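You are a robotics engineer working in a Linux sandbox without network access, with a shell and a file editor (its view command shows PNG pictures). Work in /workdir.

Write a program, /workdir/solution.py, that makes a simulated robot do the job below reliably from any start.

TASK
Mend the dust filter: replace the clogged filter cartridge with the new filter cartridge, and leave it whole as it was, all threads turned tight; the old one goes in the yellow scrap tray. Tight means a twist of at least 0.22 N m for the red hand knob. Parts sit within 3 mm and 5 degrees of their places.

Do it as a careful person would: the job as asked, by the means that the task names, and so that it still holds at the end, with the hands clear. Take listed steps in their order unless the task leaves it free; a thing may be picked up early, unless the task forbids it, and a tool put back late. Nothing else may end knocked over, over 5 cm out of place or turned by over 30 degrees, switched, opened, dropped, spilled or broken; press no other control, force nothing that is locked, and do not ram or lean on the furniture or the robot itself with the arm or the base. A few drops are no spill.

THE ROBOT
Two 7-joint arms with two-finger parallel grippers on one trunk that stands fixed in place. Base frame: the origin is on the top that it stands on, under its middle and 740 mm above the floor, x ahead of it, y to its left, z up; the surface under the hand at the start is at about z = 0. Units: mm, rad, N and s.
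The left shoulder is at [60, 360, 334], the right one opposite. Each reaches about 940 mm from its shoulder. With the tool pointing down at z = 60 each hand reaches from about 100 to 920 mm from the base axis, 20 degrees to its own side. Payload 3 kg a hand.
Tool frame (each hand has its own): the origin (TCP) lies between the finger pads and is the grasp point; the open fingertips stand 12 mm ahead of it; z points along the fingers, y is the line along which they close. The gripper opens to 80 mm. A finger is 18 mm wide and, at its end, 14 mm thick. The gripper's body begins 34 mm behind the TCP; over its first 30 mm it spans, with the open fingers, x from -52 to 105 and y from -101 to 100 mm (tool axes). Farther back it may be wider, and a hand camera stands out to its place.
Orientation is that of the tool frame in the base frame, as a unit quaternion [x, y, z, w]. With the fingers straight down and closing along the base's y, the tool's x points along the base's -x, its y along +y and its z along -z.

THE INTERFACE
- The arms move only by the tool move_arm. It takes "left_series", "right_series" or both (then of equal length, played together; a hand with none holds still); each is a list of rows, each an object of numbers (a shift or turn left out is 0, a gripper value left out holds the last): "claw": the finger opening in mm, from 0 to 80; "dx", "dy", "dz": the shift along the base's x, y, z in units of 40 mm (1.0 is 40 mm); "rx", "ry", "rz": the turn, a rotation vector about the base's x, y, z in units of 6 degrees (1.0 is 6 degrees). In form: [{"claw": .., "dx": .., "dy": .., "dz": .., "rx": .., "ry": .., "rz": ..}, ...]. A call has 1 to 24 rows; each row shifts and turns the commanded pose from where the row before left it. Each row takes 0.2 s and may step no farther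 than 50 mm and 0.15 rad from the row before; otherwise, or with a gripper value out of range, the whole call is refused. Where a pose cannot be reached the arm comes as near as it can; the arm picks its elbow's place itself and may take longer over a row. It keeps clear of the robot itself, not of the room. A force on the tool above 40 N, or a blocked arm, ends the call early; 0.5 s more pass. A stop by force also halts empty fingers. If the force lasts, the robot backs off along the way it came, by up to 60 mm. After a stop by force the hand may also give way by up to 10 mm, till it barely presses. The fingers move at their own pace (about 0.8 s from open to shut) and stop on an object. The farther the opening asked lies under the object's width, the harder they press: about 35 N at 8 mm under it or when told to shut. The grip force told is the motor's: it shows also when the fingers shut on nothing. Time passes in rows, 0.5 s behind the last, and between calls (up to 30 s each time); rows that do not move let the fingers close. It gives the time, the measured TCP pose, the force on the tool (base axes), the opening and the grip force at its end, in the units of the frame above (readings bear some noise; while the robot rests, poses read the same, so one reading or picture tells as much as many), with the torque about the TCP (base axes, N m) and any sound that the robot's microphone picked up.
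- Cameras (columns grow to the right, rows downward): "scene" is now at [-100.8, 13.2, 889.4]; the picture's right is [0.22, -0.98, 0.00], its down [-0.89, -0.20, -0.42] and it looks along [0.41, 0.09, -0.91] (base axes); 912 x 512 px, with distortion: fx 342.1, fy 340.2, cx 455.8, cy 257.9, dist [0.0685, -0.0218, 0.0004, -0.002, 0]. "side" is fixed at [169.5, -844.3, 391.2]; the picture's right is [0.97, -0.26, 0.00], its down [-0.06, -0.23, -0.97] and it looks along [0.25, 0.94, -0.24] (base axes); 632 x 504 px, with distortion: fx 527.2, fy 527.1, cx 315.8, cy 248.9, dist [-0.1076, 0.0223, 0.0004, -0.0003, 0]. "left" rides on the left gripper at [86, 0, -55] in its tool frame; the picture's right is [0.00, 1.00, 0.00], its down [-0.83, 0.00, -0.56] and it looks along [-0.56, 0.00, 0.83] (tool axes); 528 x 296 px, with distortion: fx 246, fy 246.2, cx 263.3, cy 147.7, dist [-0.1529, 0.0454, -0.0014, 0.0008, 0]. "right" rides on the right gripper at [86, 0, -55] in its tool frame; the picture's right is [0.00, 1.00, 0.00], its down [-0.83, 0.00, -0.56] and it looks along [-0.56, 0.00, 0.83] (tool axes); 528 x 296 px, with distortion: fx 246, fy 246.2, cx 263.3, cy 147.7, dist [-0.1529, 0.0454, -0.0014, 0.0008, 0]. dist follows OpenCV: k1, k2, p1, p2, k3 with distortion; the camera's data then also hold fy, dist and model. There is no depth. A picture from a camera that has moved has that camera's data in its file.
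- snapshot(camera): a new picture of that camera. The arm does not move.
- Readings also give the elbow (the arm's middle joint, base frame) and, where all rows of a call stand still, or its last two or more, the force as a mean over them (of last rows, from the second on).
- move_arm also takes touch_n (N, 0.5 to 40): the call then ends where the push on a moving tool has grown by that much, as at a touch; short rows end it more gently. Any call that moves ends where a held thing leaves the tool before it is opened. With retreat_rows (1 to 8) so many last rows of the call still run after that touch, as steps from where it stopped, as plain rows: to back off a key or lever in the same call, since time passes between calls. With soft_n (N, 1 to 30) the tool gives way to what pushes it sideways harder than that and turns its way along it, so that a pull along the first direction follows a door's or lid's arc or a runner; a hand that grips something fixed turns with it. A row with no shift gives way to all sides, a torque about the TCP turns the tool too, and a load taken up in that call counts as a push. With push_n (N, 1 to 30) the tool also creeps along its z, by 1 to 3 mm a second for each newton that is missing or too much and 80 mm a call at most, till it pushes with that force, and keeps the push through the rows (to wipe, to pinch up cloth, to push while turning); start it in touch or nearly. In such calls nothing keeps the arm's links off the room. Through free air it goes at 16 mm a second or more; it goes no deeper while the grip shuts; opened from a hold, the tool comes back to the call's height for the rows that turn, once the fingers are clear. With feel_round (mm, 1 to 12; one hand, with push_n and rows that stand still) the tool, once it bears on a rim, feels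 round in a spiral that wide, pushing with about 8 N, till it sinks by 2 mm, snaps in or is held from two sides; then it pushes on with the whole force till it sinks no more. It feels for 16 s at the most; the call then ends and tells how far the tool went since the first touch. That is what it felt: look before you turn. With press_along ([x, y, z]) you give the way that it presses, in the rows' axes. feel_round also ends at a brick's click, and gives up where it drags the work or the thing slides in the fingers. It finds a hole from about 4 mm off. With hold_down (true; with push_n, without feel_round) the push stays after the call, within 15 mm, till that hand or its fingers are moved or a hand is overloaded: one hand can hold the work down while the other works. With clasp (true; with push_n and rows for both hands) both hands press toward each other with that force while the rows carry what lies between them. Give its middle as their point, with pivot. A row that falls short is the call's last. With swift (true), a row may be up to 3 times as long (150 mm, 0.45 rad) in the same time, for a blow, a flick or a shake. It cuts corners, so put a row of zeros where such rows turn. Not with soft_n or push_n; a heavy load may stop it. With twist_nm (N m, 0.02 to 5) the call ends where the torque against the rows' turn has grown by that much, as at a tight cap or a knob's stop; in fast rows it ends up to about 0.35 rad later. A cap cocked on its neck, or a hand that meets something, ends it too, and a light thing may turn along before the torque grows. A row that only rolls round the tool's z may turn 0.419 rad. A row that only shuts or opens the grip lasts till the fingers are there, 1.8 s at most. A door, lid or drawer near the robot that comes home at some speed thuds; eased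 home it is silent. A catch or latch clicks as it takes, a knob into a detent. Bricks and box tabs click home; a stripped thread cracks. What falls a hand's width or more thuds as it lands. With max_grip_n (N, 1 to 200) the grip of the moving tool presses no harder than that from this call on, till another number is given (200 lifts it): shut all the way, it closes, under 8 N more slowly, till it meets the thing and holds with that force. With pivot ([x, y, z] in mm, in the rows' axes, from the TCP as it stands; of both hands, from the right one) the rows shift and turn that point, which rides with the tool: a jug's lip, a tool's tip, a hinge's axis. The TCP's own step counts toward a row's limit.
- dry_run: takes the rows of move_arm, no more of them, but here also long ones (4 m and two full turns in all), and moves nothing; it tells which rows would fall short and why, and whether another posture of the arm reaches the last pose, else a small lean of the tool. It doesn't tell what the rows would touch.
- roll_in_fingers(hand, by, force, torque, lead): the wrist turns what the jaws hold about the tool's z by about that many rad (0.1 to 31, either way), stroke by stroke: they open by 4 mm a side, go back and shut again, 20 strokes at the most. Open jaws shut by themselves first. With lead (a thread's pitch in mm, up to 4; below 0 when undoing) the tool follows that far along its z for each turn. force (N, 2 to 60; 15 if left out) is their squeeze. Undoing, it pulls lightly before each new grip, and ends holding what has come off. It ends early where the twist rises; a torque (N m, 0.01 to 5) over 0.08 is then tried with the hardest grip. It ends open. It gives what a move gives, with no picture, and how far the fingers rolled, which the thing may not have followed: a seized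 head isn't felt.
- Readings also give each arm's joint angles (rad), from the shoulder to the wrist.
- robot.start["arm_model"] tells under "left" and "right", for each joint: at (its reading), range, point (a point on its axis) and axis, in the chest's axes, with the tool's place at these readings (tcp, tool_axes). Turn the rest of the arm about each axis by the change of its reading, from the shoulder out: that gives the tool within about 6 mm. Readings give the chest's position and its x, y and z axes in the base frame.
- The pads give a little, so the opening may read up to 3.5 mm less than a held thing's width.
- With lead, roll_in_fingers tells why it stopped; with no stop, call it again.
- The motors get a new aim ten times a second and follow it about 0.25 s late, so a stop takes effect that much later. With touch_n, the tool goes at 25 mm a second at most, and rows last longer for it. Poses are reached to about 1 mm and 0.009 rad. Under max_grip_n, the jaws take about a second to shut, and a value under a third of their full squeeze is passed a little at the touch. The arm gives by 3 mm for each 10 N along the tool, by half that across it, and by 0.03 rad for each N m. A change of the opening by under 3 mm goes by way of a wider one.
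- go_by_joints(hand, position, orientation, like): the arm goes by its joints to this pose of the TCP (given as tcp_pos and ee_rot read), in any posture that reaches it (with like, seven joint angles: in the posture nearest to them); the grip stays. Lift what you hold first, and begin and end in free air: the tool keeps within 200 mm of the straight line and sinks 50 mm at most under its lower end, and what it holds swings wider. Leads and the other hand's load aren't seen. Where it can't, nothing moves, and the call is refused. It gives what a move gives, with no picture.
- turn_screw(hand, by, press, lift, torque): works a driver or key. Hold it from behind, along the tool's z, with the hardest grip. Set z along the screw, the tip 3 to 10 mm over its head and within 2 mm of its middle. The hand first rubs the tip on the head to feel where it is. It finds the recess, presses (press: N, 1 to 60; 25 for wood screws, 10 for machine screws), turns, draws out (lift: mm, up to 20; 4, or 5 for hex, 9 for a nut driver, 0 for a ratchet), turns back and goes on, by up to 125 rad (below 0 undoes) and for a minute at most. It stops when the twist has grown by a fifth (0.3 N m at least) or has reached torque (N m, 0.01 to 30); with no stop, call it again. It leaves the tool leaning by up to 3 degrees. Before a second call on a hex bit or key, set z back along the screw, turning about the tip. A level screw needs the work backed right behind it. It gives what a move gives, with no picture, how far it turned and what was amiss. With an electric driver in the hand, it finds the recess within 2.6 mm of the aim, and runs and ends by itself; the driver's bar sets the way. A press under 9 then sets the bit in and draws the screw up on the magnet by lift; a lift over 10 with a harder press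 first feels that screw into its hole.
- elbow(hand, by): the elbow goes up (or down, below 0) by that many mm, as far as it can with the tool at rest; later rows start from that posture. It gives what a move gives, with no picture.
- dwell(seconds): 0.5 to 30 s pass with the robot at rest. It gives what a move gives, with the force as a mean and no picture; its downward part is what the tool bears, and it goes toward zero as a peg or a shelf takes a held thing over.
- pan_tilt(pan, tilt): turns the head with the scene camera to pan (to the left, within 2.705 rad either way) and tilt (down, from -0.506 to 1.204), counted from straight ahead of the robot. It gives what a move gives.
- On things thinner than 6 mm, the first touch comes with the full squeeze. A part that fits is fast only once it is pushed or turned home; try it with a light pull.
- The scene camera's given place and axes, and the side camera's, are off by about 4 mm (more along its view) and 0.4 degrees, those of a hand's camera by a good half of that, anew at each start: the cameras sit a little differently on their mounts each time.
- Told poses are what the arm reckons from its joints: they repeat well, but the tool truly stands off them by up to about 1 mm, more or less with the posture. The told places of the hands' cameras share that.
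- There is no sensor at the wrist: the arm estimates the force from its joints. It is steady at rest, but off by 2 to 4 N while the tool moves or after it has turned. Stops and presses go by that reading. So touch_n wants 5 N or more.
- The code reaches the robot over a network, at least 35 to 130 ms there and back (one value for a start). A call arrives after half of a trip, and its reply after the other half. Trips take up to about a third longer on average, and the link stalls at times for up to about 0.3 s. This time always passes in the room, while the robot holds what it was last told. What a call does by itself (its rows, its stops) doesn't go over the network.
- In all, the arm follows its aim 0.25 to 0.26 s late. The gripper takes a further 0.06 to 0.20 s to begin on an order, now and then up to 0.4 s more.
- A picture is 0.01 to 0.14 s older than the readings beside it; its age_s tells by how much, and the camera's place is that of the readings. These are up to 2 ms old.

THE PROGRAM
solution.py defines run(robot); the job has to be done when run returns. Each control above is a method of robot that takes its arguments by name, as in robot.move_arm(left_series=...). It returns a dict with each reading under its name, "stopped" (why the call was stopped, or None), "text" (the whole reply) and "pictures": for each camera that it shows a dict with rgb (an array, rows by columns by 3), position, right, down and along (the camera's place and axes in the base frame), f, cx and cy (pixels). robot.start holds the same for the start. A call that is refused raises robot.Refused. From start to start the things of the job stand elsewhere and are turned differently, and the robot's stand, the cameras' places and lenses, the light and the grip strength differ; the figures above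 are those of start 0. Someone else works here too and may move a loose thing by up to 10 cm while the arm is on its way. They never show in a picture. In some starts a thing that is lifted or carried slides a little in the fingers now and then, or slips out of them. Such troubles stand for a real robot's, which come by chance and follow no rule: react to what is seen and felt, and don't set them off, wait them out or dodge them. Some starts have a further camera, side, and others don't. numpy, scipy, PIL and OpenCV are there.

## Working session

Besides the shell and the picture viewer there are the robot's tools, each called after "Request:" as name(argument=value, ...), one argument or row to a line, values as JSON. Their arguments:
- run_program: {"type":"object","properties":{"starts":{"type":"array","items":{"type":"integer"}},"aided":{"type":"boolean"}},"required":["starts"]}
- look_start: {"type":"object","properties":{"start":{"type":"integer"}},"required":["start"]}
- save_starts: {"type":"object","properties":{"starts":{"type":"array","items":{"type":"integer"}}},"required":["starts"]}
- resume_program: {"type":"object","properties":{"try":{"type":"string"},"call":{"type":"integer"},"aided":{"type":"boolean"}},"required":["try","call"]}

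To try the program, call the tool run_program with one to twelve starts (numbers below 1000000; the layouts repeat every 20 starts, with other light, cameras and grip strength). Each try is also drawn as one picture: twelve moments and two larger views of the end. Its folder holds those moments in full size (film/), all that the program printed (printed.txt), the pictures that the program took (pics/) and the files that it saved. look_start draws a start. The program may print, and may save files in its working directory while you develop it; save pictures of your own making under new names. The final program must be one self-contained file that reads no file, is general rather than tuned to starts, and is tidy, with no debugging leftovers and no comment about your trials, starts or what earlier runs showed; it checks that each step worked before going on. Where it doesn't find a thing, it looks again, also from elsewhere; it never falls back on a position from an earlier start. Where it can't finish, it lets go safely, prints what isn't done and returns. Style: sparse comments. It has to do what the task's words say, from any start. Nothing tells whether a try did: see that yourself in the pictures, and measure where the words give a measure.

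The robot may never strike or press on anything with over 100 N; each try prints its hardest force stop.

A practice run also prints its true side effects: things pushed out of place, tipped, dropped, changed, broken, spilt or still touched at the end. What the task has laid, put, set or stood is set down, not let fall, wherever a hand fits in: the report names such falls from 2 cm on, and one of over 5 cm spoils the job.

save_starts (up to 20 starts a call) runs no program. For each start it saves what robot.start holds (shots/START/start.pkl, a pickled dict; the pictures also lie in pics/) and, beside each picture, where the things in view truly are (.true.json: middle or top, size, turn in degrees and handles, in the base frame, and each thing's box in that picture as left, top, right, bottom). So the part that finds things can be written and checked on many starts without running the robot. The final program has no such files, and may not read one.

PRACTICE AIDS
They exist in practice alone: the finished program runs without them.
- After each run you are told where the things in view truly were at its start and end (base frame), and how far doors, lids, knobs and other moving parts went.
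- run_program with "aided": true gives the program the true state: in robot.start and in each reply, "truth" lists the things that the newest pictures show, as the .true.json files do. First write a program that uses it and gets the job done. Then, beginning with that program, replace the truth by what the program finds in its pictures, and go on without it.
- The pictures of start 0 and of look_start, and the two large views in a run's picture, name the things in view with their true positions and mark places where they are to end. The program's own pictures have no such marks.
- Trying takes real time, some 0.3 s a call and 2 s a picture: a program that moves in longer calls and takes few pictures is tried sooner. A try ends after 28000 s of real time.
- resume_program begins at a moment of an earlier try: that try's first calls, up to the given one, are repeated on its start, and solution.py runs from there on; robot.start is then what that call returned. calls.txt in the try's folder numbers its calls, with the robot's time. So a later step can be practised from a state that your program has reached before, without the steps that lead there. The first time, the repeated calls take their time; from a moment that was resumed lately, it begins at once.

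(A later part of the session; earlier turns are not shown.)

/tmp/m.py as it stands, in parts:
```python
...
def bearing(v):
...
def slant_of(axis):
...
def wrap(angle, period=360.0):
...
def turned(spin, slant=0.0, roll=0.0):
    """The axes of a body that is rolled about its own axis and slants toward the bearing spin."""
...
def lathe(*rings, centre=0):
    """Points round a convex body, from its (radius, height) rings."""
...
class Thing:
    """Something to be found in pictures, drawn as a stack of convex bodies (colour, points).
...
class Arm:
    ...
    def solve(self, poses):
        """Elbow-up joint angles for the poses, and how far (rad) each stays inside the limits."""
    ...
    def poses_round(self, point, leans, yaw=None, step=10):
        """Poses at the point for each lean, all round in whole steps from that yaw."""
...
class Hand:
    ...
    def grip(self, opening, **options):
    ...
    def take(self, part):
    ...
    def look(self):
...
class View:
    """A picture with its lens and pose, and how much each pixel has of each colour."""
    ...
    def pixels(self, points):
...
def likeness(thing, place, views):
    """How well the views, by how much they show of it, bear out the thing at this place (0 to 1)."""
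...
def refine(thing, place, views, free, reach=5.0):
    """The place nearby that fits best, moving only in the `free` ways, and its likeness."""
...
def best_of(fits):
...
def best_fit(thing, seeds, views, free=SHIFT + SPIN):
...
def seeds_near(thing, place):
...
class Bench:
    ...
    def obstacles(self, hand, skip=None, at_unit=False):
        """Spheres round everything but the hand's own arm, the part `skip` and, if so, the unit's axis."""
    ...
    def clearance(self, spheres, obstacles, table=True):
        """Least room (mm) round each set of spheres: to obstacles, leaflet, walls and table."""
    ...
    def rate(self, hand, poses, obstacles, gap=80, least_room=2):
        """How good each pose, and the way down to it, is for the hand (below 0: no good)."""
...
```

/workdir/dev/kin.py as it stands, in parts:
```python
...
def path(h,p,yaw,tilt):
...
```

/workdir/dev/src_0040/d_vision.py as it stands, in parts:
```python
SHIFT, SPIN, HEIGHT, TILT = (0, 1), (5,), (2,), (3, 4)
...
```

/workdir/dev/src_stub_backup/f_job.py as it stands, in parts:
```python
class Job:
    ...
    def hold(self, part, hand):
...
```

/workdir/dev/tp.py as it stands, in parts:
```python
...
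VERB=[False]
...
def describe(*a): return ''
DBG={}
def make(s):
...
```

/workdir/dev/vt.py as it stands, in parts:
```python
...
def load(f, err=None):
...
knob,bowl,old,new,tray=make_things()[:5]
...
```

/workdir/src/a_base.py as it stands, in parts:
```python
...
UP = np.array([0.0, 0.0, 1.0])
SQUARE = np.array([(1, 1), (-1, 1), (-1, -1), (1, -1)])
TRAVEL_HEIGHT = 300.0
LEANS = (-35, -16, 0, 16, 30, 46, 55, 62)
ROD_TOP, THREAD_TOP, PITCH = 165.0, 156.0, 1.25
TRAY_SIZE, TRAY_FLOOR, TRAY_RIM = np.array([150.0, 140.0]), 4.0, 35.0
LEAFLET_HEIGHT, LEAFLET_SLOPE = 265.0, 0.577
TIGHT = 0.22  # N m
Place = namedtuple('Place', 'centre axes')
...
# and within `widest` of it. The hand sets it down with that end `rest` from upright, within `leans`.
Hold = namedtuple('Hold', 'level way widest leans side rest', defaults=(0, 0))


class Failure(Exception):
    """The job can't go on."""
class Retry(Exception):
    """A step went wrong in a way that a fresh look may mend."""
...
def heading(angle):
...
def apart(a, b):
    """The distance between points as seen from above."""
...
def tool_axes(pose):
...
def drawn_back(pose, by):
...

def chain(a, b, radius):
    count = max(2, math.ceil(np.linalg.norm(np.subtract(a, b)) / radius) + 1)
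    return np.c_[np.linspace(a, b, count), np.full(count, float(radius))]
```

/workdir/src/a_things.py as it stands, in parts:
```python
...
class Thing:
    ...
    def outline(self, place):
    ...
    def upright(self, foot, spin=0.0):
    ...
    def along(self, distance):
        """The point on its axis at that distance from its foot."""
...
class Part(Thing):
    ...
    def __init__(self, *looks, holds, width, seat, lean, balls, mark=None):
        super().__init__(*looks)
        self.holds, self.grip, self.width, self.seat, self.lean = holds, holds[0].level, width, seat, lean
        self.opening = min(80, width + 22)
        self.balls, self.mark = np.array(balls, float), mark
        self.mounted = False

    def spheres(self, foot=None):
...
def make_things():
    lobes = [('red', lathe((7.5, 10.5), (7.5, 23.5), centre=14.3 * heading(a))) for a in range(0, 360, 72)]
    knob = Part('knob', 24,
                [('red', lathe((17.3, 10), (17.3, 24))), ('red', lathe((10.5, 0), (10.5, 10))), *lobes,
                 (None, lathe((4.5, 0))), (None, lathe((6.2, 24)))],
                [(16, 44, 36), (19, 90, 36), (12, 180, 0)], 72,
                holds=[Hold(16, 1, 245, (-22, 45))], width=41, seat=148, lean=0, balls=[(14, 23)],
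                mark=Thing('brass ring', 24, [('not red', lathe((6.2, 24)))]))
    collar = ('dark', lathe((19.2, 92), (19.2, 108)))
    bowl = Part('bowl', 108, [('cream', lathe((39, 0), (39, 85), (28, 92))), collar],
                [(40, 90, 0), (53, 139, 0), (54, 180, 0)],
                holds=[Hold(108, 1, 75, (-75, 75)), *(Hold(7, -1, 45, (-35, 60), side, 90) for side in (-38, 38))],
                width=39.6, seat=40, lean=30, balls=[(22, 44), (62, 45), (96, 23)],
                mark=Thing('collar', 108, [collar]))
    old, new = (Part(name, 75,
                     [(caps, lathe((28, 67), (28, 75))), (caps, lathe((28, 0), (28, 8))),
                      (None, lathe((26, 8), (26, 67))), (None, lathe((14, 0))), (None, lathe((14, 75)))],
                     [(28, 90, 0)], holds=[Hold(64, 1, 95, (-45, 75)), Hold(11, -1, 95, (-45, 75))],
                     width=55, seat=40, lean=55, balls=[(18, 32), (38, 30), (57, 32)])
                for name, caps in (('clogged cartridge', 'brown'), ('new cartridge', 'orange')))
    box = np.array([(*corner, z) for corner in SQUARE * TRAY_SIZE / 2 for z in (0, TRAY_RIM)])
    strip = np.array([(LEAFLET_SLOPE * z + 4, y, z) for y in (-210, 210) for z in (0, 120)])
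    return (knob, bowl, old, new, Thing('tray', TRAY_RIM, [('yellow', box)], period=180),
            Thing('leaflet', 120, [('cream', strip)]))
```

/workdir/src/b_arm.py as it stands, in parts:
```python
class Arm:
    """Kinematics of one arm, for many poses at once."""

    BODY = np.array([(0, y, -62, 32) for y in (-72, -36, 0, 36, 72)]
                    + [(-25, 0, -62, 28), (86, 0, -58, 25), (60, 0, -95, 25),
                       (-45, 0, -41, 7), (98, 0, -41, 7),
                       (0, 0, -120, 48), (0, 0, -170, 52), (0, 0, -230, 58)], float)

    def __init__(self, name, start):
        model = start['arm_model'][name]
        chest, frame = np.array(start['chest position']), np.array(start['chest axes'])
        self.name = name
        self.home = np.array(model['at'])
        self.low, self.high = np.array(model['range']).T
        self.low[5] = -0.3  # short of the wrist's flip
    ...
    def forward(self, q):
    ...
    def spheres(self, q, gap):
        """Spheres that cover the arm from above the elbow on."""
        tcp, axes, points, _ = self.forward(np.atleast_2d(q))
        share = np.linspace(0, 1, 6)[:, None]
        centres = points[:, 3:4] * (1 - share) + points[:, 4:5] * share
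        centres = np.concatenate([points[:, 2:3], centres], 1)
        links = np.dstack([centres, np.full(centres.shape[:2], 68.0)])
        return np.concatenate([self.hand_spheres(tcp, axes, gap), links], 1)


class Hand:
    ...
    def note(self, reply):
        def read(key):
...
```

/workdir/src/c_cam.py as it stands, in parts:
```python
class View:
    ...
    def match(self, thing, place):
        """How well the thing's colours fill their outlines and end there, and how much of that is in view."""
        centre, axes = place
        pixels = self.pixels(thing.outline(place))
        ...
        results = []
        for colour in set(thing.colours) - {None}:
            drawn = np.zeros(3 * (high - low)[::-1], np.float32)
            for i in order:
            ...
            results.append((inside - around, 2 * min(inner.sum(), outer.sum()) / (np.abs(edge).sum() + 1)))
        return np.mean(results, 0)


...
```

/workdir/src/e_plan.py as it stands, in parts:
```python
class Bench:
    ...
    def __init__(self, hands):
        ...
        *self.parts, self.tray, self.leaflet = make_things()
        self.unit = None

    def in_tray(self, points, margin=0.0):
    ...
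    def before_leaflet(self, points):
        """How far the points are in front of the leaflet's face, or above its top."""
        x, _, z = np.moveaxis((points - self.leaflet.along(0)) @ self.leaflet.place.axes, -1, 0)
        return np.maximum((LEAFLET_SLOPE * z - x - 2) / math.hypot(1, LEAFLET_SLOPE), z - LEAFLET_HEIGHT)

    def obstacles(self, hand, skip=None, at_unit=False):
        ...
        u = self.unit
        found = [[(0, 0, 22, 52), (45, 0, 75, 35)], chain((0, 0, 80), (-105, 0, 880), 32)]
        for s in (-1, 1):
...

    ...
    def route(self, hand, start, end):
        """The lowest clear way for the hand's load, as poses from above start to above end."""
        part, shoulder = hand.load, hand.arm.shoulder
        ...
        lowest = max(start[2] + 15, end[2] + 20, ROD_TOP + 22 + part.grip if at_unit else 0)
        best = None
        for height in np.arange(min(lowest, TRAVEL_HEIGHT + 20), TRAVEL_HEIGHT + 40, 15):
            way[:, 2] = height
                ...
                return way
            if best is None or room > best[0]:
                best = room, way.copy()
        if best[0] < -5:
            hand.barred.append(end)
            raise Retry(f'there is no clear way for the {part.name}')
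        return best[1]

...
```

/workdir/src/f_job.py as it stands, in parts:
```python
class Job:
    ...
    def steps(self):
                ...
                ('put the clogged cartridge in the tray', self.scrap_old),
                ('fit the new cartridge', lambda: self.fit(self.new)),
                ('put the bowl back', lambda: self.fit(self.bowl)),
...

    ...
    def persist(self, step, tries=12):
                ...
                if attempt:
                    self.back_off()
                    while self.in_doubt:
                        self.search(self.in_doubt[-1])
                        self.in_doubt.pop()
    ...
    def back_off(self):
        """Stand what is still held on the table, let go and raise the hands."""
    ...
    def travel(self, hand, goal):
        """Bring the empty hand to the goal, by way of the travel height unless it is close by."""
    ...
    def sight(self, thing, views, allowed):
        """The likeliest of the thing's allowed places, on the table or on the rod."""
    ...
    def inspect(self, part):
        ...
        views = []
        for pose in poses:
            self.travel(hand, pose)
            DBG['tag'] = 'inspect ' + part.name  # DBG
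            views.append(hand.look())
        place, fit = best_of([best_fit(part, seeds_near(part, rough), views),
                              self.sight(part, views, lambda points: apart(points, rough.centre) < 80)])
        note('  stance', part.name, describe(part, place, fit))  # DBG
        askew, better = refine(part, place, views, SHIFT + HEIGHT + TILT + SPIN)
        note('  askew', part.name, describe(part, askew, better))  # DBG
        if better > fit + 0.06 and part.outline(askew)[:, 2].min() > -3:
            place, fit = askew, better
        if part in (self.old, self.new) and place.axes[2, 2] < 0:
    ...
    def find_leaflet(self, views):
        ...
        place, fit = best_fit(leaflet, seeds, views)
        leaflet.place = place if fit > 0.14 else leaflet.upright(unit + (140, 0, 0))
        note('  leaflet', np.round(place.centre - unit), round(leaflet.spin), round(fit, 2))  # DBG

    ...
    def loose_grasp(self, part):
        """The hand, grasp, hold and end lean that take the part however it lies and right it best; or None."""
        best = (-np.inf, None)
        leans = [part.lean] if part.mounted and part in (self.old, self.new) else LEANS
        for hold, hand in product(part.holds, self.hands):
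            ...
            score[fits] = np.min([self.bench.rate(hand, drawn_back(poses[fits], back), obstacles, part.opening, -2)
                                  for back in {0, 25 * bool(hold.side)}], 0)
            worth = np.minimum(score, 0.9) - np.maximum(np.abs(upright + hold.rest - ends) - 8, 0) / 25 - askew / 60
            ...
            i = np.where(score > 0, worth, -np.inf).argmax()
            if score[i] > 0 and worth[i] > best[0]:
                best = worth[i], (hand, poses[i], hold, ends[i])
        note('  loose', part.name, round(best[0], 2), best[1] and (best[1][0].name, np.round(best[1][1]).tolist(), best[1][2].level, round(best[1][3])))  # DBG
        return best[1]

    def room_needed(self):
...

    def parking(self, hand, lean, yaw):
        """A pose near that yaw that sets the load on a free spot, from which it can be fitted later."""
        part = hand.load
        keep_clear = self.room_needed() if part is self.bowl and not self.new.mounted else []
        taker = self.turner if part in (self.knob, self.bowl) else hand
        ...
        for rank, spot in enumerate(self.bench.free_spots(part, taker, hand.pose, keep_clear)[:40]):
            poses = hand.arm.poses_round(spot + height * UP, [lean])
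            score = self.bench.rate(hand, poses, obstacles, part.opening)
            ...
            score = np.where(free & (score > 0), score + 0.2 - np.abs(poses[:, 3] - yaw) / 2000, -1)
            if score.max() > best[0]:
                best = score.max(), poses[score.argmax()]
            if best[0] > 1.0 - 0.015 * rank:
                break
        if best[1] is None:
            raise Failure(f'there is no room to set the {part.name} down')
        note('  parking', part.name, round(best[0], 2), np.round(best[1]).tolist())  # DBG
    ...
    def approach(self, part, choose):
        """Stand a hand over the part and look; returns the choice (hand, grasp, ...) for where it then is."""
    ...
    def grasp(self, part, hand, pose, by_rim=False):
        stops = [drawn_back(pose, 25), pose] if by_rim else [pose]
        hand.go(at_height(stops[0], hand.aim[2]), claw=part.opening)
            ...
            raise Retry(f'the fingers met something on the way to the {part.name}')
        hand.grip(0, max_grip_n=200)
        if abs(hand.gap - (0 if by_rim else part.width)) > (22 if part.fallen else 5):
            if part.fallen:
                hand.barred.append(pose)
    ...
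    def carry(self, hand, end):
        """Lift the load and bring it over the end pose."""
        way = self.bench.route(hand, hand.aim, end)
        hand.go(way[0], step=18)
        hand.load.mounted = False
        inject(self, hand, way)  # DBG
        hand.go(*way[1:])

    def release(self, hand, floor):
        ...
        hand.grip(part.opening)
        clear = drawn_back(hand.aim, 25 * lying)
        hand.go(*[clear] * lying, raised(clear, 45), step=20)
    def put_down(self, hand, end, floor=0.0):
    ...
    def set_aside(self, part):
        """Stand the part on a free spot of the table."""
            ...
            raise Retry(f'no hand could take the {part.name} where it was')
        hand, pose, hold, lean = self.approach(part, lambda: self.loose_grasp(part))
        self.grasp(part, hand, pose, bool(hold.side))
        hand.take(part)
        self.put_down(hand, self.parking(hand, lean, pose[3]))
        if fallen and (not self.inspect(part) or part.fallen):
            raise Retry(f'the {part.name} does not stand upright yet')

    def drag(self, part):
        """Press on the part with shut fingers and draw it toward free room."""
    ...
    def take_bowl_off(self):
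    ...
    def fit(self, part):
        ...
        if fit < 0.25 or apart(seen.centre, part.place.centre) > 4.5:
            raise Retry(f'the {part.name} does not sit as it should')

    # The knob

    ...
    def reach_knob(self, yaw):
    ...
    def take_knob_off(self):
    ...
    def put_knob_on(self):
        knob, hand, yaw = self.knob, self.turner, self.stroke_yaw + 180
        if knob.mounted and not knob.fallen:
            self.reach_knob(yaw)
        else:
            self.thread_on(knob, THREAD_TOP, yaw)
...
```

```bash
cd /workdir; cat dev/vt.py | head -40; cat > /tmp/t.py <<'E'
import sys; sys.path.insert(0,'dev')
from tp import *
job=make(6); bowl=job.bowl
def lv(run,n):
    p=pickle.load(open(f'runs/{run}/s{n:03d}.pkl','rb')); pose,axes,gap,err=p['state']
    return View(p,types.SimpleNamespace(pose=pose,axes=axes,gap=gap,camera_error=err)),p
vs=[lv('024_start6',n) for n in (16,17,18,19,20,22)]
print([t for t in vs[2][1]['truth'] if 'bowl' in t['name']])
rows=[np.hstack([p['rgb'][...,::-1],cv2.cvtColor(np.uint8(v.shades['cream']*255),cv2.COLOR_GRAY2BGR)]) for v,p in vs[1:5]]
cv2.imwrite('v/a.png',np.vstack(rows))
body=Thing('b',108,[('cream',lathe((39,0),(39,85),(28,92)))])
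views=[v for v,p in vs[2:5]]
for spin in (180,190):
  pl=Place(np.array([96,19,52.]),turned(spin,74))
  print(likeness(bowl,pl,views),likeness(body,pl,views),likeness(bowl.mark,pl,views))
  pl,f=refine(body,pl,views,SHIFT+HEIGHT+TILT+SPIN); print(np.round(pl.centre),slant_of(pl.axes[:,2]),bearing(pl.axes[:,2]),f)
E
python3 /tmp/t.py
```

```text
"""offline vision helpers"""
import sys, glob, pickle, subprocess, types, time
import numpy as np, cv2
src=''.join(open(f).read() for f in sorted(glob.glob('/workdir/src/[a-e]_*.py')))
exec(compile(src,'src','exec'))
from sheet import sheet
NAMES = {'knob': 'red hand knob', 'bowl': 'filter bowl', 'clogged cartridge': 'clogged filter cartridge', 'new cartridge': 'new filter cartridge','tray':'yellow scrap tray'}
def load(f, err=None):
    d=pickle.load(open(f,'rb'))
    h=None
    if d.get('state') is not None:
        pose,axes,gap,e=d['state']; h=types.SimpleNamespace(pose=pose,axes=axes,gap=gap,camera_error=e if err is None else err)
    v=View(d,h); v.d=d; v.hand=h; v.f=f; v.truth={t['name']:t for t in d['truth']}
    return v
def tpose(v,thing):
    t=v.truth.get(NAMES[thing.name])
    if t is None: return None
    c=np.array(t['centre'],float); c[2]=np.mean(t['foot_top_z'])
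    if thing.name=='knob' and t['tilt']<8: c+=1.0*heading(t['yaw']+180.)
    return Place(c,turned(t['yaw'],t['tilt']))
def overlay(v,things,scale=2,colour=None):
    im=v.d['rgb'][:,:,::-1].copy()
    if colour: im=np.dstack([(v.shades[colour]*255).astype(np.uint8)]*3)
    im=(im*(0.6+0.4*v.open[...,None])).astype(np.uint8)
    im=cv2.resize(im,None,fx=scale,fy=scale,interpolation=cv2.INTER_CUBIC)
    for thing,pose in things:
        axes=pose.axes; px=(v.pixels(pose.centre+thing.points@axes.T)+0.5)*scale-0.5
        drawn=np.zeros(im.shape[:2],np.float32)
        for i in np.argsort(-np.abs(thing.levels-(v.origin-pose.centre)@axes[:,2])): fill(drawn,px[thing.cuts[i]:thing.cuts[i+1]],thing.colours[i]==thing.colours[0])
        cs,_=cv2.findContours(drawn.astype(np.uint8),cv2.RETR_LIST,cv2.CHAIN_APPROX_NONE)
        cv2.drawContours(im,cs,-1,(0,255,0),1)
    cv2.putText(im,v.f[-22:],(3,12),0,0.4,(0,255,255),1)
    return im
def runs(pat='0[12][09]_*'): return [r for r in sorted(glob.glob('/workdir/runs/'+pat)) if '010_' not in r]
knob,bowl,old,new,tray=make_things()[:5]
BY={t.name:t for t in (knob,bowl,old,new,tray)}
[{'name': 'filter bowl', 'centre': [96.0, 19.0, 53.0], 'size': [80.0, 80.0, 108.0], 'yaw': -81.0, 'tilt': 74, 'foot_top_z': [-8.0, 113.0]}]
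0.13209395 0.23915349 0.03569075
[96. 19. 52.] 73.1976749858877 -167.78082232954128 0.4603481590747833
0.24388666 0.43209532 0.06392829
[96. 19. 52.] 73.21902885769136 -167.60005984534322 0.4593079090118408
```

View /workdir/v/a.png

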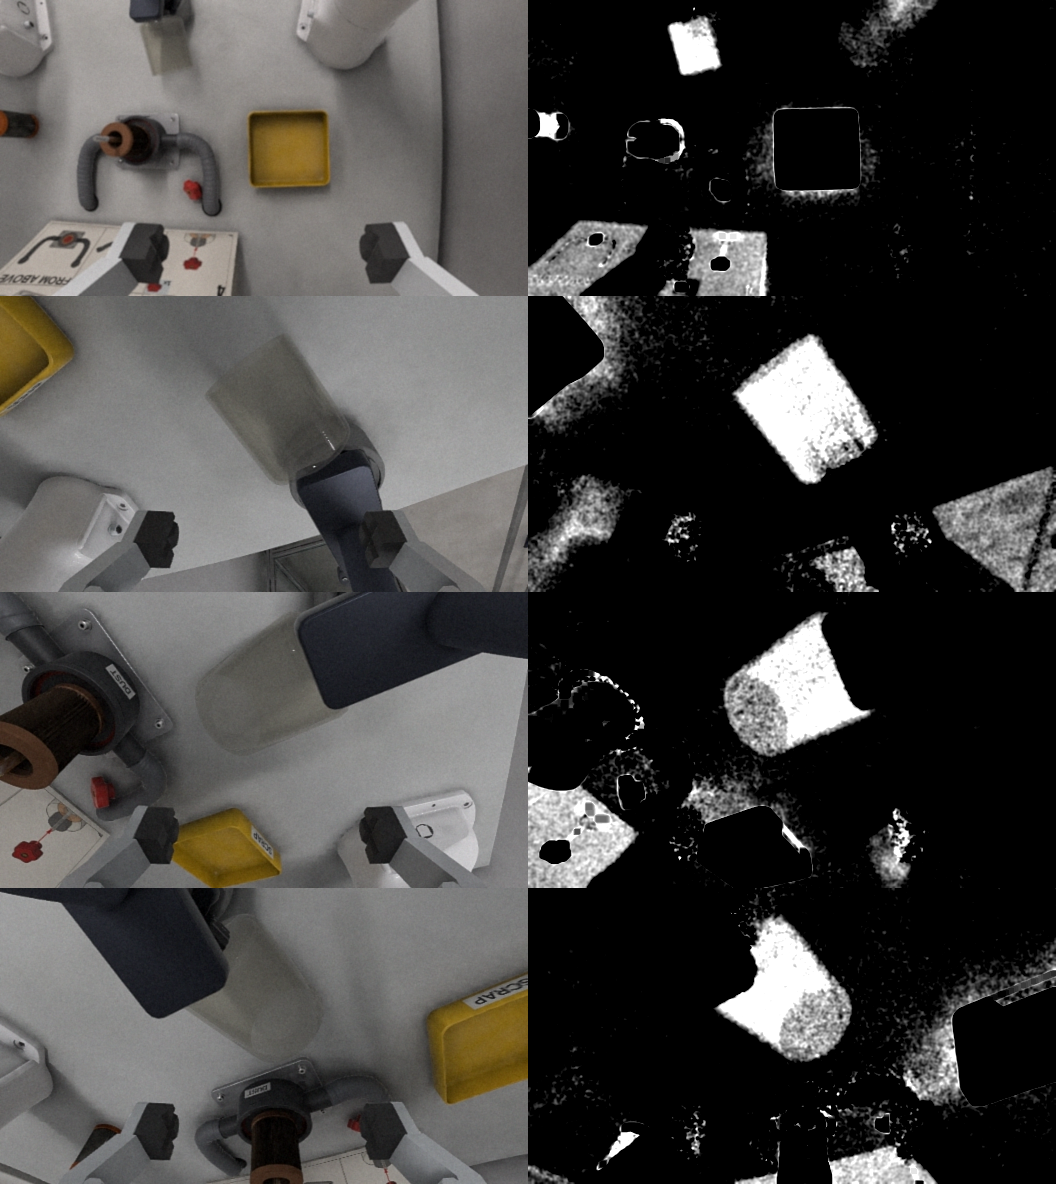

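```bash
cd /workdir; cat > /tmp/t.py <<'E'
import sys; sys.path.insert(0,'dev')
from tp import *
def lv(run,n):
    p=pickle.load(open(f'runs/{run}/s{n:03d}.pkl','rb')); pose,axes,gap,err=p['state']
    return View(p,types.SimpleNamespace(pose=pose,axes=axes,gap=gap,camera_error=err)),p
a,b,c=[lv('024_start6',n)[0] for n in (18,19,20)]
for obs in ([(b,(297,34)),(c,(228,92)),(a,(362,156))],[(b,(322,117)),(c,(152,131)),(a,(297,187))],[(b,(297,34)),(c,(152,131)),(a,(297,187))],[(b,(322,117)),(c,(228,92)),(a,(362,156))]):
    r=least_squares(lambda x:np.concatenate([v.pixels(x)-p for v,p in obs]),[60,0,100]); print(np.round(r.x),np.round(r.fun))
E
python3 /tmp/t.py; grep -h "  leaflet" runs/024_*/log.txt; python3 - <<'E'
import math
for u,l,yaw in (((327,12),(608,-29),-91),((227,-38),(487,-158),-87),((277,12),(550,111),-93),((327,-88),(577,-199),-91),((277,-38),(552,-62),-91),((327,112),(607,169),-89)):
    a=math.radians(yaw+90); print(round(l[0]-u[0]-96.5*math.cos(a)),round(l[1]-u[1]-96.5*math.sin(a)),yaw+90)
E
```

```text
[ 70. -12.  64.] [  2.  11. -38.   2. -29. -14.]
[ 72.   5. 126.] [  1. -12.  38.  -1.  32.  15.]
[ 69. -14. 103.] [ 10.  21.  20. -12.  51. -15.]
[73. 10. 96.] [ -8. -24. -18.  11. -49.  18.]
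  leaflet [188. -36.  60.] -1 0.39
  leaflet [ 166. -124.   60.] 3 0.17
  leaflet [178. 112.  60.] -3 0.23
  leaflet [ 152. -100.   60.] -1 0.39
  leaflet [183. -23.  60.] -2 0.22
  leaflet [184.  60.  60.] 1 0.43
185 -39 -1
164 -125 3
177 104 -3
154 -109 -1
179 -22 -1
184 55 1
```

```bash
cd /workdir; cp -r src dev/src_0130; cat > /tmp/ed.py <<'E'
import re
def sub(f,a,b,n=1):
    p='/workdir/src/'+f; s=open(p).read()
    assert s.count(a)>=1,(f,a)
    assert n!=1 or s.count(a)==1,(f,a,s.count(a))
    open(p,'w').write(s.replace(a,b))
E
cat > /tmp/e1.py <<'E'
import sys; sys.path.insert(0,'/tmp')
from ed import sub
sub('b_arm.py','''                    + [(-25, 0, -62, 28), (86, 0, -58, 25), (60, 0, -95, 25),
                       (-45, 0, -41, 7), (98, 0, -41, 7),
                       (0, 0, -120, 48), (0, 0, -170, 52), (0, 0, -230, 58)], float)''',
'''                    + [(0, y, z, 32) for y in (-68, 68) for z in (-92, -128)]
                    + [(-37, 0, -51, 22), (-37, 0, -68, 22), (86, 0, -58, 25), (98, 0, -41, 7), (50, 0, -85, 20),
                       (0, 0, -120, 50), (0, 0, -170, 52), (0, 0, -230, 58)], float)''')
sub('b_arm.py','''        tcp, axes, points, _ = self.forward(np.atleast_2d(q))
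        share = np.linspace(0, 1, 6)[:, None]
        centres = points[:, 3:4] * (1 - share) + points[:, 4:5] * share
        centres = np.concatenate([points[:, 2:3], centres], 1)
        links = np.dstack([centres, np.full(centres.shape[:2], 68.0)])
''','''        tcp, axes, points, joints = self.forward(np.atleast_2d(q))
        share = np.linspace(0, 1, 6)[:, None]
        forearm = points[:, 3:4] * (1 - share) + points[:, 4:5] * share
        bulge = forearm[:, -2:] - self.side * 66 * joints[:, 5:6]
        centres = np.concatenate([points[:, 2:3], forearm, bulge], 1)
        links = np.dstack([centres, np.full(centres.shape[:2], 66.0)])
''')
sub('c_cam.py','''        for colour in set(thing.colours) - {None}:
''','''        for colour in filter(None, dict.fromkeys(thing.colours)):
''')
sub('c_cam.py','return np.mean(results, 0)','return np.average(results, 0, [2, 1][:len(results)])')
sub('e_plan.py','''        self.unit = None
''','''        self.unit, self.leaflet_width = None, np.inf
''')
sub('e_plan.py','''        """How far the points are in front of the leaflet's face, or above its top."""
        x, _, z = np.moveaxis((points - self.leaflet.along(0)) @ self.leaflet.place.axes, -1, 0)
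        return np.maximum((LEAFLET_SLOPE * z - x - 2) / math.hypot(1, LEAFLET_SLOPE), z - LEAFLET_HEIGHT)
''','''        """How far the points are in front of the leaflet, above it or beside it."""
        x, y, z = np.moveaxis((points - self.leaflet.along(0)) @ self.leaflet.place.axes, -1, 0)
        ahead = (LEAFLET_SLOPE * z - x - 2) / math.hypot(1, LEAFLET_SLOPE)
        return np.maximum.reduce([ahead, z - LEAFLET_HEIGHT, np.abs(y) - self.leaflet_width / 2 - 15])
''')
sub('a_base.py','LEAFLET_HEIGHT, LEAFLET_SLOPE = 265.0, 0.577','LEAFLET_WIDTH, LEAFLET_HEIGHT, LEAFLET_SLOPE = 420.0, 265.0, 0.577')
sub('a_things.py','for y in (-210, 210) for z in (0, 120)])','for y in (-LEAFLET_WIDTH / 2, LEAFLET_WIDTH / 2) for z in (0, 120)])')
sub('a_things.py','''    strip = np.array([(LEAFLET_SLOPE * z + 4, y, z) for y in (-LEAFLET_WIDTH / 2, LEAFLET_WIDTH / 2) for z in (0, 120)])''',
'''    strip = np.array([(LEAFLET_SLOPE * z + 4, s * LEAFLET_WIDTH / 2, z) for s in (-1, 1) for z in (0, 120)])''')
sub('e_plan.py','[(0, 0, 22, 52), (45, 0, 75, 35)]','[(0, 0, 22, 52), (42, 0, 95, 40)]')
sub('e_plan.py','''        """The lowest clear way for the hand's load, as poses from above start to above end."""''',
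'''        """The lowest clear way for the hand's load, as poses from above start to above end; or None."""''')
sub('e_plan.py','''        best = None
        for height''','''        best = (-5, None)
        for height''')
sub('e_plan.py','''            if best is None or room > best[0]:
                best = room, way.copy()
        if best[0] < -5:
            hand.barred.append(end)
            raise Retry(f'there is no clear way for the {part.name}')
''','''            if room > best[0]:
                best = room, way.copy()
''')
sub('f_job.py','''        way = self.bench.route(hand, hand.aim, end)
''','''        way = self.bench.route(hand, hand.aim, end)
        if way is None:
            hand.barred.append(end)
            raise Retry(f'there is no clear way for the {hand.load.name}')
''')
sub('f_job.py','''        leaflet.place = place if fit > 0.14 else leaflet.upright(unit + (140, 0, 0))
''','''        leaflet.place = leaflet.upright(unit + (140, 0, 0))
        if fit > 0.14:
            leaflet.place, self.bench.leaflet_width = place, LEAFLET_WIDTH
''')
sub('f_job.py','''        askew, better = refine(part, place, views, SHIFT + HEIGHT + TILT + SPIN)
        note('  askew', part.name, describe(part, askew, better))  # DBG
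        if better > fit + 0.06 and part.outline(askew)[:, 2].min() > -3:
''','''        askew, better = best_of(refine(part, place, views, SHIFT + HEIGHT + TILT + SPIN, reach) for reach in (5, 12))
        note('  askew', part.name, describe(part, askew, better))  # DBG
        sunk = max(-3 - part.outline(askew)[:, 2].min(), 0)
        if better > fit + 0.06 + 0.03 * sunk:
''')
E
python3 /tmp/e1.py; cp /tmp/ed.py dev/ed.py; cat dev/p1.py; cat > /tmp/t.py <<'E'
import sys; sys.path.insert(0,'dev')
from tp import *
job=make(6); bowl=job.bowl; VERB[0]=True
def lv(run,n):
    p=pickle.load(open(f'runs/{run}/s{n:03d}.pkl','rb')); pose,axes,gap,err=p['state']
    return View(p,types.SimpleNamespace(pose=pose,axes=axes,gap=gap,camera_error=err))
views=[lv('024_start6',n) for n in (16,17)]
pl,f=job.sight(bowl,views,lambda p:True); print(np.round(pl.centre),slant_of(pl.axes[:,2]),bearing(pl.axes[:,2]),f)
views=[lv('024_start6',n) for n in (18,19,20)]
pl,f=best_of([best_fit(bowl,seeds_near(bowl,pl),views),job.sight(bowl,views,lambda p:apart(p,pl.centre)<80)]); print(np.round(pl.centre),slant_of(pl.axes[:,2]),bearing(pl.axes[:,2]),f)
for reach in (5,12):
    t=time.time(); p2,f=refine(bowl,pl,views,SHIFT+HEIGHT+TILT+SPIN,reach); print(np.round(p2.centre),slant_of(p2.axes[:,2]),bearing(p2.axes[:,2]),f,time.time()-t)
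E
python3 /tmp/t.py
```

```text
from tp import *
from multiprocessing import Pool
import cv2
WH=sys.argv[1]; N=int(sys.argv[2])
def one(s):
    job=make(s); b=job.bench; rng=np.random.default_rng(s); out=[]
    k=getattr(job,WH); k.mounted=False
    if WH!='knob':
        job.knob.mounted=False; job.knob.place=None
        if WH=='new': job.bowl.place=None; job.old.place=None
    if WH!='new': job.new.place=None
    obs=b.obstacles(job.hands[0],k)
    while len(out)<N:
        p=b.unit+np.r_[rng.uniform(-280,200),rng.uniform(-260,260),0]
        z,sl,ro=k.stances[rng.integers(len(k.stances))]
        k.place=Place(p+z*UP,turned(rng.uniform(0,360),sl,ro))
        if b.clearance(k.spheres()-(0,0,0,3),obs,table=False)<-2 or p[0]<-20: continue
        g=job.loose_grasp(k)
        sw=1
        if g is not None:
            h=g[0]; h.pose=h.rest.astype(float); h.joints=h.arm.solve(h.rest)[0][0]
            lo=drawn_back(raised(g[1],50),25); w=next(b.swings(h,at_height(lo,300)),None); sw=len(w) if w else 0
        out.append((s,*(p-b.unit)[:2],p[0],p[1],sl,g is not None,g is not None and g[2].side!=0,sw))
    return out
if __name__=='__main__':
    with Pool(2) as P: R=np.array(sum(P.map(one,range(20)),[]),float)
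    for sl in np.unique(R[:,5]): r=R[R[:,5]==sl]; print(WH,sl,len(r),'ok',r[:,6].mean().round(2),'rim',r[:,7].mean().round(2),'via',(r[:,8]==2).mean().round(2),'noway',(r[:,8]==0).mean().round(2))
[113.  29.  40.] 89.99999999999999 2.8734673379961055 0.1888512886521714
[101.  19.  40.] 89.99999999999999 -164.0750881041561 0.21882545407063156
[96. 19. 52.] 72.8328380258175 -167.37587824535063 0.32447678542225655 0.7653379440307617
[96. 19. 52.] 73.04613543703991 -167.3442251710165 0.32491068769801934 0.6362903118133545
```

```bash
cd /workdir; cat > /tmp/e2.py <<'E'
import sys; sys.path.insert(0,'/tmp')
from ed import sub
F='f_job.py'
sub('a_base.py','''Hold = namedtuple('Hold', 'level way widest leans side rest', defaults=(0, 0))
''','''Hold = namedtuple('Hold', 'level way widest leans side rest', defaults=(0, 0))
Grasp = namedtuple('Grasp', 'hand pose hold end_lean worth')
''')
sub('a_base.py','TRAVEL_HEIGHT = 300.0\n','TRAVEL_HEIGHT, RUN_IN = 300.0, 45.0\n')
sub('a_base.py','''def chain(a, b, radius):''','''def carried(place, pose):
    """Where a place given in the tool's axes lies with the tool at that pose."""
    axes = tool_axes(pose)
    return Place(pose[:3] + axes @ place.centre, axes @ place.axes)


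def chain(a, b, radius):''')
sub('a_things.py','self.mounted = False','self.mounted = self.fitted = False')
sub(F,'''                ('fit the new cartridge',''','''                ('stand the knob and the bowl ready', lambda: self.tidy(self.knob, self.bowl)),
                ('fit the new cartridge',''')
sub(F,'''        for pose in poses:
            self.travel(hand, pose)
            DBG['tag'] = 'inspect ' + part.name  # DBG
            views.append(hand.look())
''','''        for pose in poses:
            try:
                self.travel(hand, pose)
            except Retry:
                if len(views) < 2:
                    raise
                break
            DBG['tag'] = 'inspect ' + part.name  # DBG
            views.append(hand.look())
''')
sub(F,'''        """The hand, grasp, hold and end lean that take the part however it lies and right it best; or None."""
        best = (-np.inf, None)
''','''        """The grasp that takes the part however it lies, and rights it best; or None."""
        grasps = []
''')
sub(F,'for back in {0, 25 * bool(hold.side)}], 0)','for back in {0, RUN_IN * bool(hold.side)}], 0)')
sub(F,'''            if score[i] > 0 and worth[i] > best[0]:
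                best = worth[i], (hand, poses[i], hold, ends[i])
        note('  loose', part.name, round(best[0], 2), best[1] and (best[1][0].name, np.round(best[1][1]).tolist(), best[1][2].level, round(best[1][3])))  # DBG
        return best[1]
''','''            if score[i] > 0:
                grasps.append(Grasp(hand, poses[i], hold, ends[i], worth[i]))
        return max(grasps, key=lambda grasp: grasp.worth, default=None)

    def prospect(self, part, place):
        """The grasp that the part would offer at that place, or None."""
        kept, part.place = part.place, place
        grasp = self.loose_grasp(part)
        part.place = kept
        return grasp
''')
sub(F,'''    def parking(self, hand, lean, yaw):
        """A pose near that yaw that sets the load on a free spot, from which it can be fitted later."""
        part = hand.load
''','''    def parking(self, hand, lean, yaw, by_rim=False):
        """A pose near that yaw that sets the load on a free spot, from which it can be fitted later."""
        part = hand.load

        def usable(pose):
            if by_rim:
                then = self.prospect(part, carried(hand.held_at, pose))
                if then is None or then.hold.side:
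                    return False
            return self.bench.route(hand, hand.aim, pose) is not None

''')
sub(F,'poses = hand.arm.poses_round(spot + height * UP, [lean])','poses = hand.arm.poses_round(spot + height * UP, [lean], step=30 if by_rim else 10)')
sub(F,'''            if score.max() > best[0]:
                best = score.max(), poses[score.argmax()]
            if best[0] > 1.0 - 0.015 * rank:
                break
        if best[1] is None:
            raise Failure(f'there is no room''','''            better = [i for i in np.argsort(-score)[:8] if score[i] > best[0]]
            best = next(((score[i], poses[i]) for i in better if usable(poses[i])), best)
            if best[0] > 1.0 - 0.015 * rank - 0.6 * by_rim > 0:
                break
        if best[1] is None:
            raise Retry(f'there is no room''')
sub(F,'stops = [drawn_back(pose, 25), pose] if by_rim else [pose]','stops = [drawn_back(pose, RUN_IN), pose] if by_rim else [pose]')
sub(F,'''        hand.grip(0, max_grip_n=200)
        if abs(hand.gap''','''        hand.grip(0, max_grip_n=200)
        part.fitted = False
        if abs(hand.gap''')
sub(F,'clear = drawn_back(hand.aim, 25 * lying)','clear = drawn_back(hand.aim, RUN_IN * lying)')
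sub(F,'''        hand, pose, hold, lean = self.approach(part, lambda: self.loose_grasp(part))
        self.grasp(part, hand, pose, bool(hold.side))
        hand.take(part)
        self.put_down(hand, self.parking(hand, lean, pose[3]))
''','''        hand, pose, hold, lean, _ = self.approach(part, lambda: self.loose_grasp(part))
        note('  loose', part.name, round(_, 2), hand.name, np.round(pose).tolist(), hold.level, round(lean))  # DBG
        self.grasp(part, hand, pose, bool(hold.side))
        hand.take(part)
        self.put_down(hand, self.parking(hand, lean, pose[3], bool(hold.side)))
''')
s=open('/workdir/src/'+F).read()
a=s.index('    def drag(self, part):'); b=s.index('        if best[1] is None:\n            raise Failure(f\'no hand gets at')
s=s[:a]+'''    def tidy(self, *parts):
        """Put dropped parts where they can be taken later."""
        for part in parts:
            if part.fallen or self.near_unit(part):
                self.set_aside(part)

    def near_unit(self, part):
        return apart(part.place.centre, self.bench.unit) < 105

    def drag(self, part):
        """Press on the part with shut fingers and draw it to where it can be taken."""
        bench, best, (centre, axes) = self.bench, (-np.inf, None), part.place
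        top = np.r_[centre[:2], part.outline(part.place)[:, 2].max() + 12]
        turns = range(0, 360, 30) if part is self.knob else (-32, 0, 32, 148, 180, 212)  # or it rolls
        for shift in 45 * heading(bearing(axes[:, 2]) + np.array(turns)):
            moved = part.spheres() + np.multiply.outer((0, 0.5, 1, 2), np.r_[shift, 0])[:, None]
            room = np.minimum(bench.clearance(moved, bench.obstacles(self.turner, part), table=False), 40)
            if room[1:3].min() < min(room[0], 0) - 3:
                continue
            grasp = self.prospect(part, Place(centre + shift, axes))
            worth = room.mean() / 40 + (2 + grasp.worth / 2 if grasp else 0)
            for hand in self.hands:
                poses = hand.arm.poses_round(top, (-16, 0, 20, 40), step=18)
                score = np.minimum(*(bench.rate(hand, poses + np.r_[share * shift, 0, 0], bench.obstacles(hand, part), 0)
                                     for share in (0, 1)))
                score /= 1 + np.abs(poses[:, 4]) / 40
                if score.max() > 0 and worth + min(score.max(), 0.3) > best[0]:
                    best = worth + min(score.max(), 0.3), (hand, poses[score.argmax()], np.r_[shift, 0, 0])
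'''+s[b:]
open('/workdir/src/'+F,'w').write(s)
sub(F,'''            raise Retry(f'the {part.name} does not sit as it should')
''','''            raise Retry(f'the {part.name} does not sit as it should')
        part.fitted = True
''')
sub(F,'''        if knob.mounted and not knob.fallen:
            self.reach_knob(yaw)
''','''        if not knob.mounted and self.near_unit(knob) and self.loose_grasp(knob) is None:
            self.take_bowl_off()
        if not self.bowl.fitted:
            self.take_knob_off()
            self.tidy(knob)
            self.fit(self.bowl)
        if knob.mounted and not knob.fallen:
            self.reach_knob(yaw)
''')
sub(F,'''        self.back_off()
        self.take_knob_off()
        raise Retry('the knob did not''','''        self.bowl.fitted = False
        raise Retry('the knob did not''')
E
python3 /tmp/e2.py; grep -n "from_tool" src/*.py; cat dev/p2.py | head -30; (time python3 dev/p1.py bowl 12) 2>&1 | tail -8
```

```text
src/b_arm.py:225:    def from_tool(self, place):
src/f_job.py:393:        part.place = seen = hand.from_tool(hand.held_at)
src/f_job.py:488:        place, fit = refine(part.mark if part is self.bowl else part, hand.from_tool(hand.held_at),
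from tp import *
from multiprocessing import Pool
def one(s):
    job=make(s); b=job.bench; rng=np.random.default_rng(s); out=[]
    k=job.knob; k.mounted=False
    obs=b.obstacles(job.hands[0],k)
    while len(out)<25:
        p=b.unit+np.r_[rng.uniform(-220,200),rng.uniform(-220,220),0]
        k.place=Place(p+16*UP,turned(0))
        if b.clearance(np.array([[*k.place.centre,21]]),obs,table=False)<-2 or b.before_leaflet(p)<15: continue
        res=[]
        for gap,over in ((63,300),(54,300),(54,220),(0,300)):
            best=-99
            for h in job.hands:
                o=b.obstacles(h,k); pt=p+(17 if gap else 40)*UP
                yaws=bearing(pt-h.arm.shoulder)+np.arange(-216,217,18.)
                poses=np.array([(*pt,y,l) for l in (-22,-10,0,15,30,45,60) for y in yaws]); ov=poses.copy(); ov[:,2]=over
                if gap!=54 or over==220:
                    pass
                q,m=h.arm.solve(np.vstack([poses,ov]))
                room=b.clearance(h.arm.spheres(q,gap),o).reshape(2,-1).min(0)
                m=np.minimum(m,2-np.abs(q[:,4])).reshape(2,-1).min(0)
                best=max(best,np.where(m>0.1,room,-99).max())
            res.append(best)
        out.append((s,*(p-b.unit)[:2],p[0],p[1],*res))
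    return out
if __name__=='__main__':
    with Pool(2) as P: R=np.array(sum(P.map(one,range(0,20,2)),[]),float)
    for th in (2,-2,-6): print(th,(R[:,5:]>th).mean(0).round(2))
    np.set_printoptions(suppress=True,linewidth=150)
bowl 0.0 67 ok 0.99 rim 0.0 via 0.0 noway 0.04
bowl 90.0 48 ok 0.62 rim 0.27 via 0.02 noway 0.02
bowl 139.0 62 ok 0.58 rim 0.58 via 0.0 noway 0.0
bowl 180.0 63 ok 0.86 rim 0.86 via 0.0 noway 0.0

real	0m26.265s
user	0m45.017s
sys	0m0.927s
```

```bash
cd /workdir; cat > dev/p6.py <<'E'
from tp import *
from multiprocessing import Pool
def one(s):
    job=make(s); b=job.bench; rng=np.random.default_rng(s); out=[]
    k=job.bowl; k.mounted=False; job.knob.mounted=False; job.knob.place=None; job.old.place=None
    obs=b.obstacles(job.hands[0],k)
    while len(out)<15:
        p=b.unit+np.r_[rng.uniform(-280,200),rng.uniform(-260,260),0]; sp=rng.uniform(0,360)
        k.place=Place(p+40*UP,turned(sp,90))
        if b.clearance(k.spheres()-(0,0,0,3),obs,table=False)<-2 or p[0]<-20: continue
        pt=k.along(108)+4*UP; res=[]
        for leans in ((16,30,46,55,62),(5,10,16,23,30,38,46,55,62,70)):
          best=np.zeros(4)
          for h in job.hands:
            rad=bearing(pt-h.arm.shoulder)
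            poses=np.array([(*pt,rad+wrap(sp+t-rad)+w,l*sg) for t,sg in ((0,1),(180,-1)) for w in (-360,0,360) for l in leans if abs(wrap(sp+t-rad)+w)<220 and l*sg>-50])
            ov=poses.copy(); ov[:,2]=300
            q,m=h.arm.solve(np.vstack([poses,ov])); room=b.clearance(h.arm.spheres(q,62),b.obstacles(h,k)).reshape(2,-1)
            m=np.minimum(m,2-np.abs(q[:,4])).reshape(2,-1)
            best=np.maximum(best,[(m.min(0)>.1).any(),((m.min(0)>.1)&(room.min(0)>-2)).any(),((m[0]>.1)&(room[0]>-2)).any(),((m[0]>.05)&(room[0]>-8)).any()])
          res+=list(best)
        out.append((p[0],p[1],sp,*res))
    return out
if __name__=='__main__':
    with Pool(2) as P: R=np.array(sum(P.map(one,range(20)),[]),float)
    print(R[:,3:].mean(0).round(2))
    for a in range(0,360,45): r=R[np.abs(wrap(R[:,2]-a))<22.5]; print(a,len(r),r[:,3:].mean(0).round(2))
E
python3 dev/p6.py
```

```text
[0.99 0.41 0.51 0.55 1.   0.48 0.56 0.62]
0 36 [1.   0.58 0.67 0.75 1.   0.69 0.81 0.89]
45 25 [1.   0.6  0.64 0.72 1.   0.64 0.68 0.72]
90 45 [1.   0.49 0.56 0.58 1.   0.51 0.58 0.62]
135 34 [0.97 0.35 0.47 0.53 0.97 0.44 0.53 0.56]
180 37 [1.   0.3  0.49 0.54 1.   0.38 0.51 0.57]
225 35 [0.97 0.23 0.37 0.37 1.   0.26 0.4  0.4 ]
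270 44 [1.   0.41 0.48 0.55 1.   0.45 0.5  0.59]
315 44 [1.   0.39 0.45 0.45 1.   0.48 0.5  0.61]
```

```bash
cd /workdir; cat > dev/p7.py <<'E'
from tp import *
from multiprocessing import Pool
from collections import Counter
def one(s):
    job=make(s); b=job.bench; rng=np.random.default_rng(s); out=[]
    k=job.bowl; k.mounted=False; job.knob.mounted=False; job.knob.place=None; job.old.place=None
    obs=b.obstacles(job.hands[0],k); n=0
    while n<15:
        p=b.unit+np.r_[rng.uniform(-280,200),rng.uniform(-260,260),0]; sp=rng.uniform(0,360)
        k.place=Place(p+40*UP,turned(sp,90))
        if b.clearance(k.spheres()-(0,0,0,3),obs,table=False)<-2 or p[0]<-20: continue
        n+=1
        pt=k.along(108)+4*UP; best=(-999,)
        for h in job.hands:
            leans=(8,16,30,46,55,62)
            rad=bearing(pt-h.arm.shoulder)
            poses=np.array([(*pt,rad+wrap(sp+t-rad)+w,l*sg) for t,sg in ((0,1),(180,-1)) for w in (-360,0,360) for l in leans if abs(wrap(sp+t-rad)+w)<220 and l*sg>-50])
            ov=poses.copy(); ov[:,2]=300
            q,m=h.arm.solve(np.vstack([poses,ov])); S=h.arm.spheres(q,62); O=b.obstacles(h,k); room=b.clearance(S,O).reshape(2,-1)
            m=np.minimum(m,2-np.abs(q[:,4])).reshape(2,-1).min(0)
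            r=np.where(m>.1,room.min(0),-999); i=r.argmax()
            if r[i]>best[0]:
                lv=room[:,i].argmin(); sph=S[lv*len(poses)+i]
                D=np.linalg.norm(sph[:,None,:3]-O[:,:3],axis=2)-sph[:,None,3]-O[:,3]
                a,o=np.unravel_index(D.argmin(),D.shape); c=O[o]
                what='leaflet/wall' if D.min()>r[i]+.01 else 'mast' if abs(c[1])<1 and c[0]<50 else 'base' if c[3]==90 else 'shoulder' if c[3]==155 else 'otherarm' if c[2]>300 else 'rod' if c[3]==8 else 'hose/unit' if c[3] in (16,9,22) else 'tray' if c[3]==12 else 'part'
                part='finger' if 17<=a<23 else 'hand' if a<14 else 'wrist' if a<17 else 'arm'
                best=(r[i],what,part,lv,poses[i,4])
        out.append(best)
    return out
if __name__=='__main__':
    with Pool(2) as P: R=sum(P.map(one,range(20)),[])
    bad=[r for r in R if r[0]<-2]; print(len(R),len(bad))
    for k,c in Counter(r[1:4] for r in bad).most_common(): print(k,c,np.round(np.median([r[0] for r in bad if r[1:4]==k])))
E
python3 dev/p7.py
```

```text
300 167
('shoulder', 'hand', np.int64(1)) 39 -79.0
('mast', 'hand', np.int64(0)) 29 -35.0
('shoulder', 'wrist', np.int64(0)) 19 -79.0
('mast', 'arm', np.int64(0)) 10 -32.0
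('rod', 'hand', np.int64(0)) 9 -12.0
('part', 'hand', np.int64(0)) 8 -18.0
('leaflet/wall', 'finger', np.int64(0)) 8 -16.0
('otherarm', 'wrist', np.int64(1)) 6 -34.0
('mast', 'wrist', np.int64(0)) 4 -22.0
('shoulder', 'arm', np.int64(0)) 3 -63.0
('leaflet/wall', 'hand', np.int64(0)) 3 -6.0
('mast', 'arm', np.int64(1)) 3 -57.0
('mast', 'hand', np.int64(1)) 3 -6.0
('tray', 'hand', np.int64(0)) 3 -13.0
('hose/unit', 'finger', np.int64(0)) 3 -6.0
('leaflet/wall', 'arm', np.int64(0)) 3 -11.0
('leaflet/wall', 'wrist', np.int64(1)) 2 -35.0
('shoulder', 'arm', np.int64(1)) 2 -44.0
('leaflet/wall', 'hand', np.int64(1)) 1 -4.0
('hose/unit', 'hand', np.int64(0)) 1 -17.0
('rod', 'wrist', np.int64(0)) 1 -9.0
('base', 'arm', np.int64(0)) 1 -3.0
('leaflet/wall', 'arm', np.int64(1)) 1 -11.0
('part', 'wrist', np.int64(0)) 1 -11.0
('shoulder', 'wrist', np.int64(1)) 1 -16.0
() 1 -999.0
('part', 'finger', np.int64(0)) 1 -20.0
('mast', 'wrist', np.int64(1)) 1 -57.0
```

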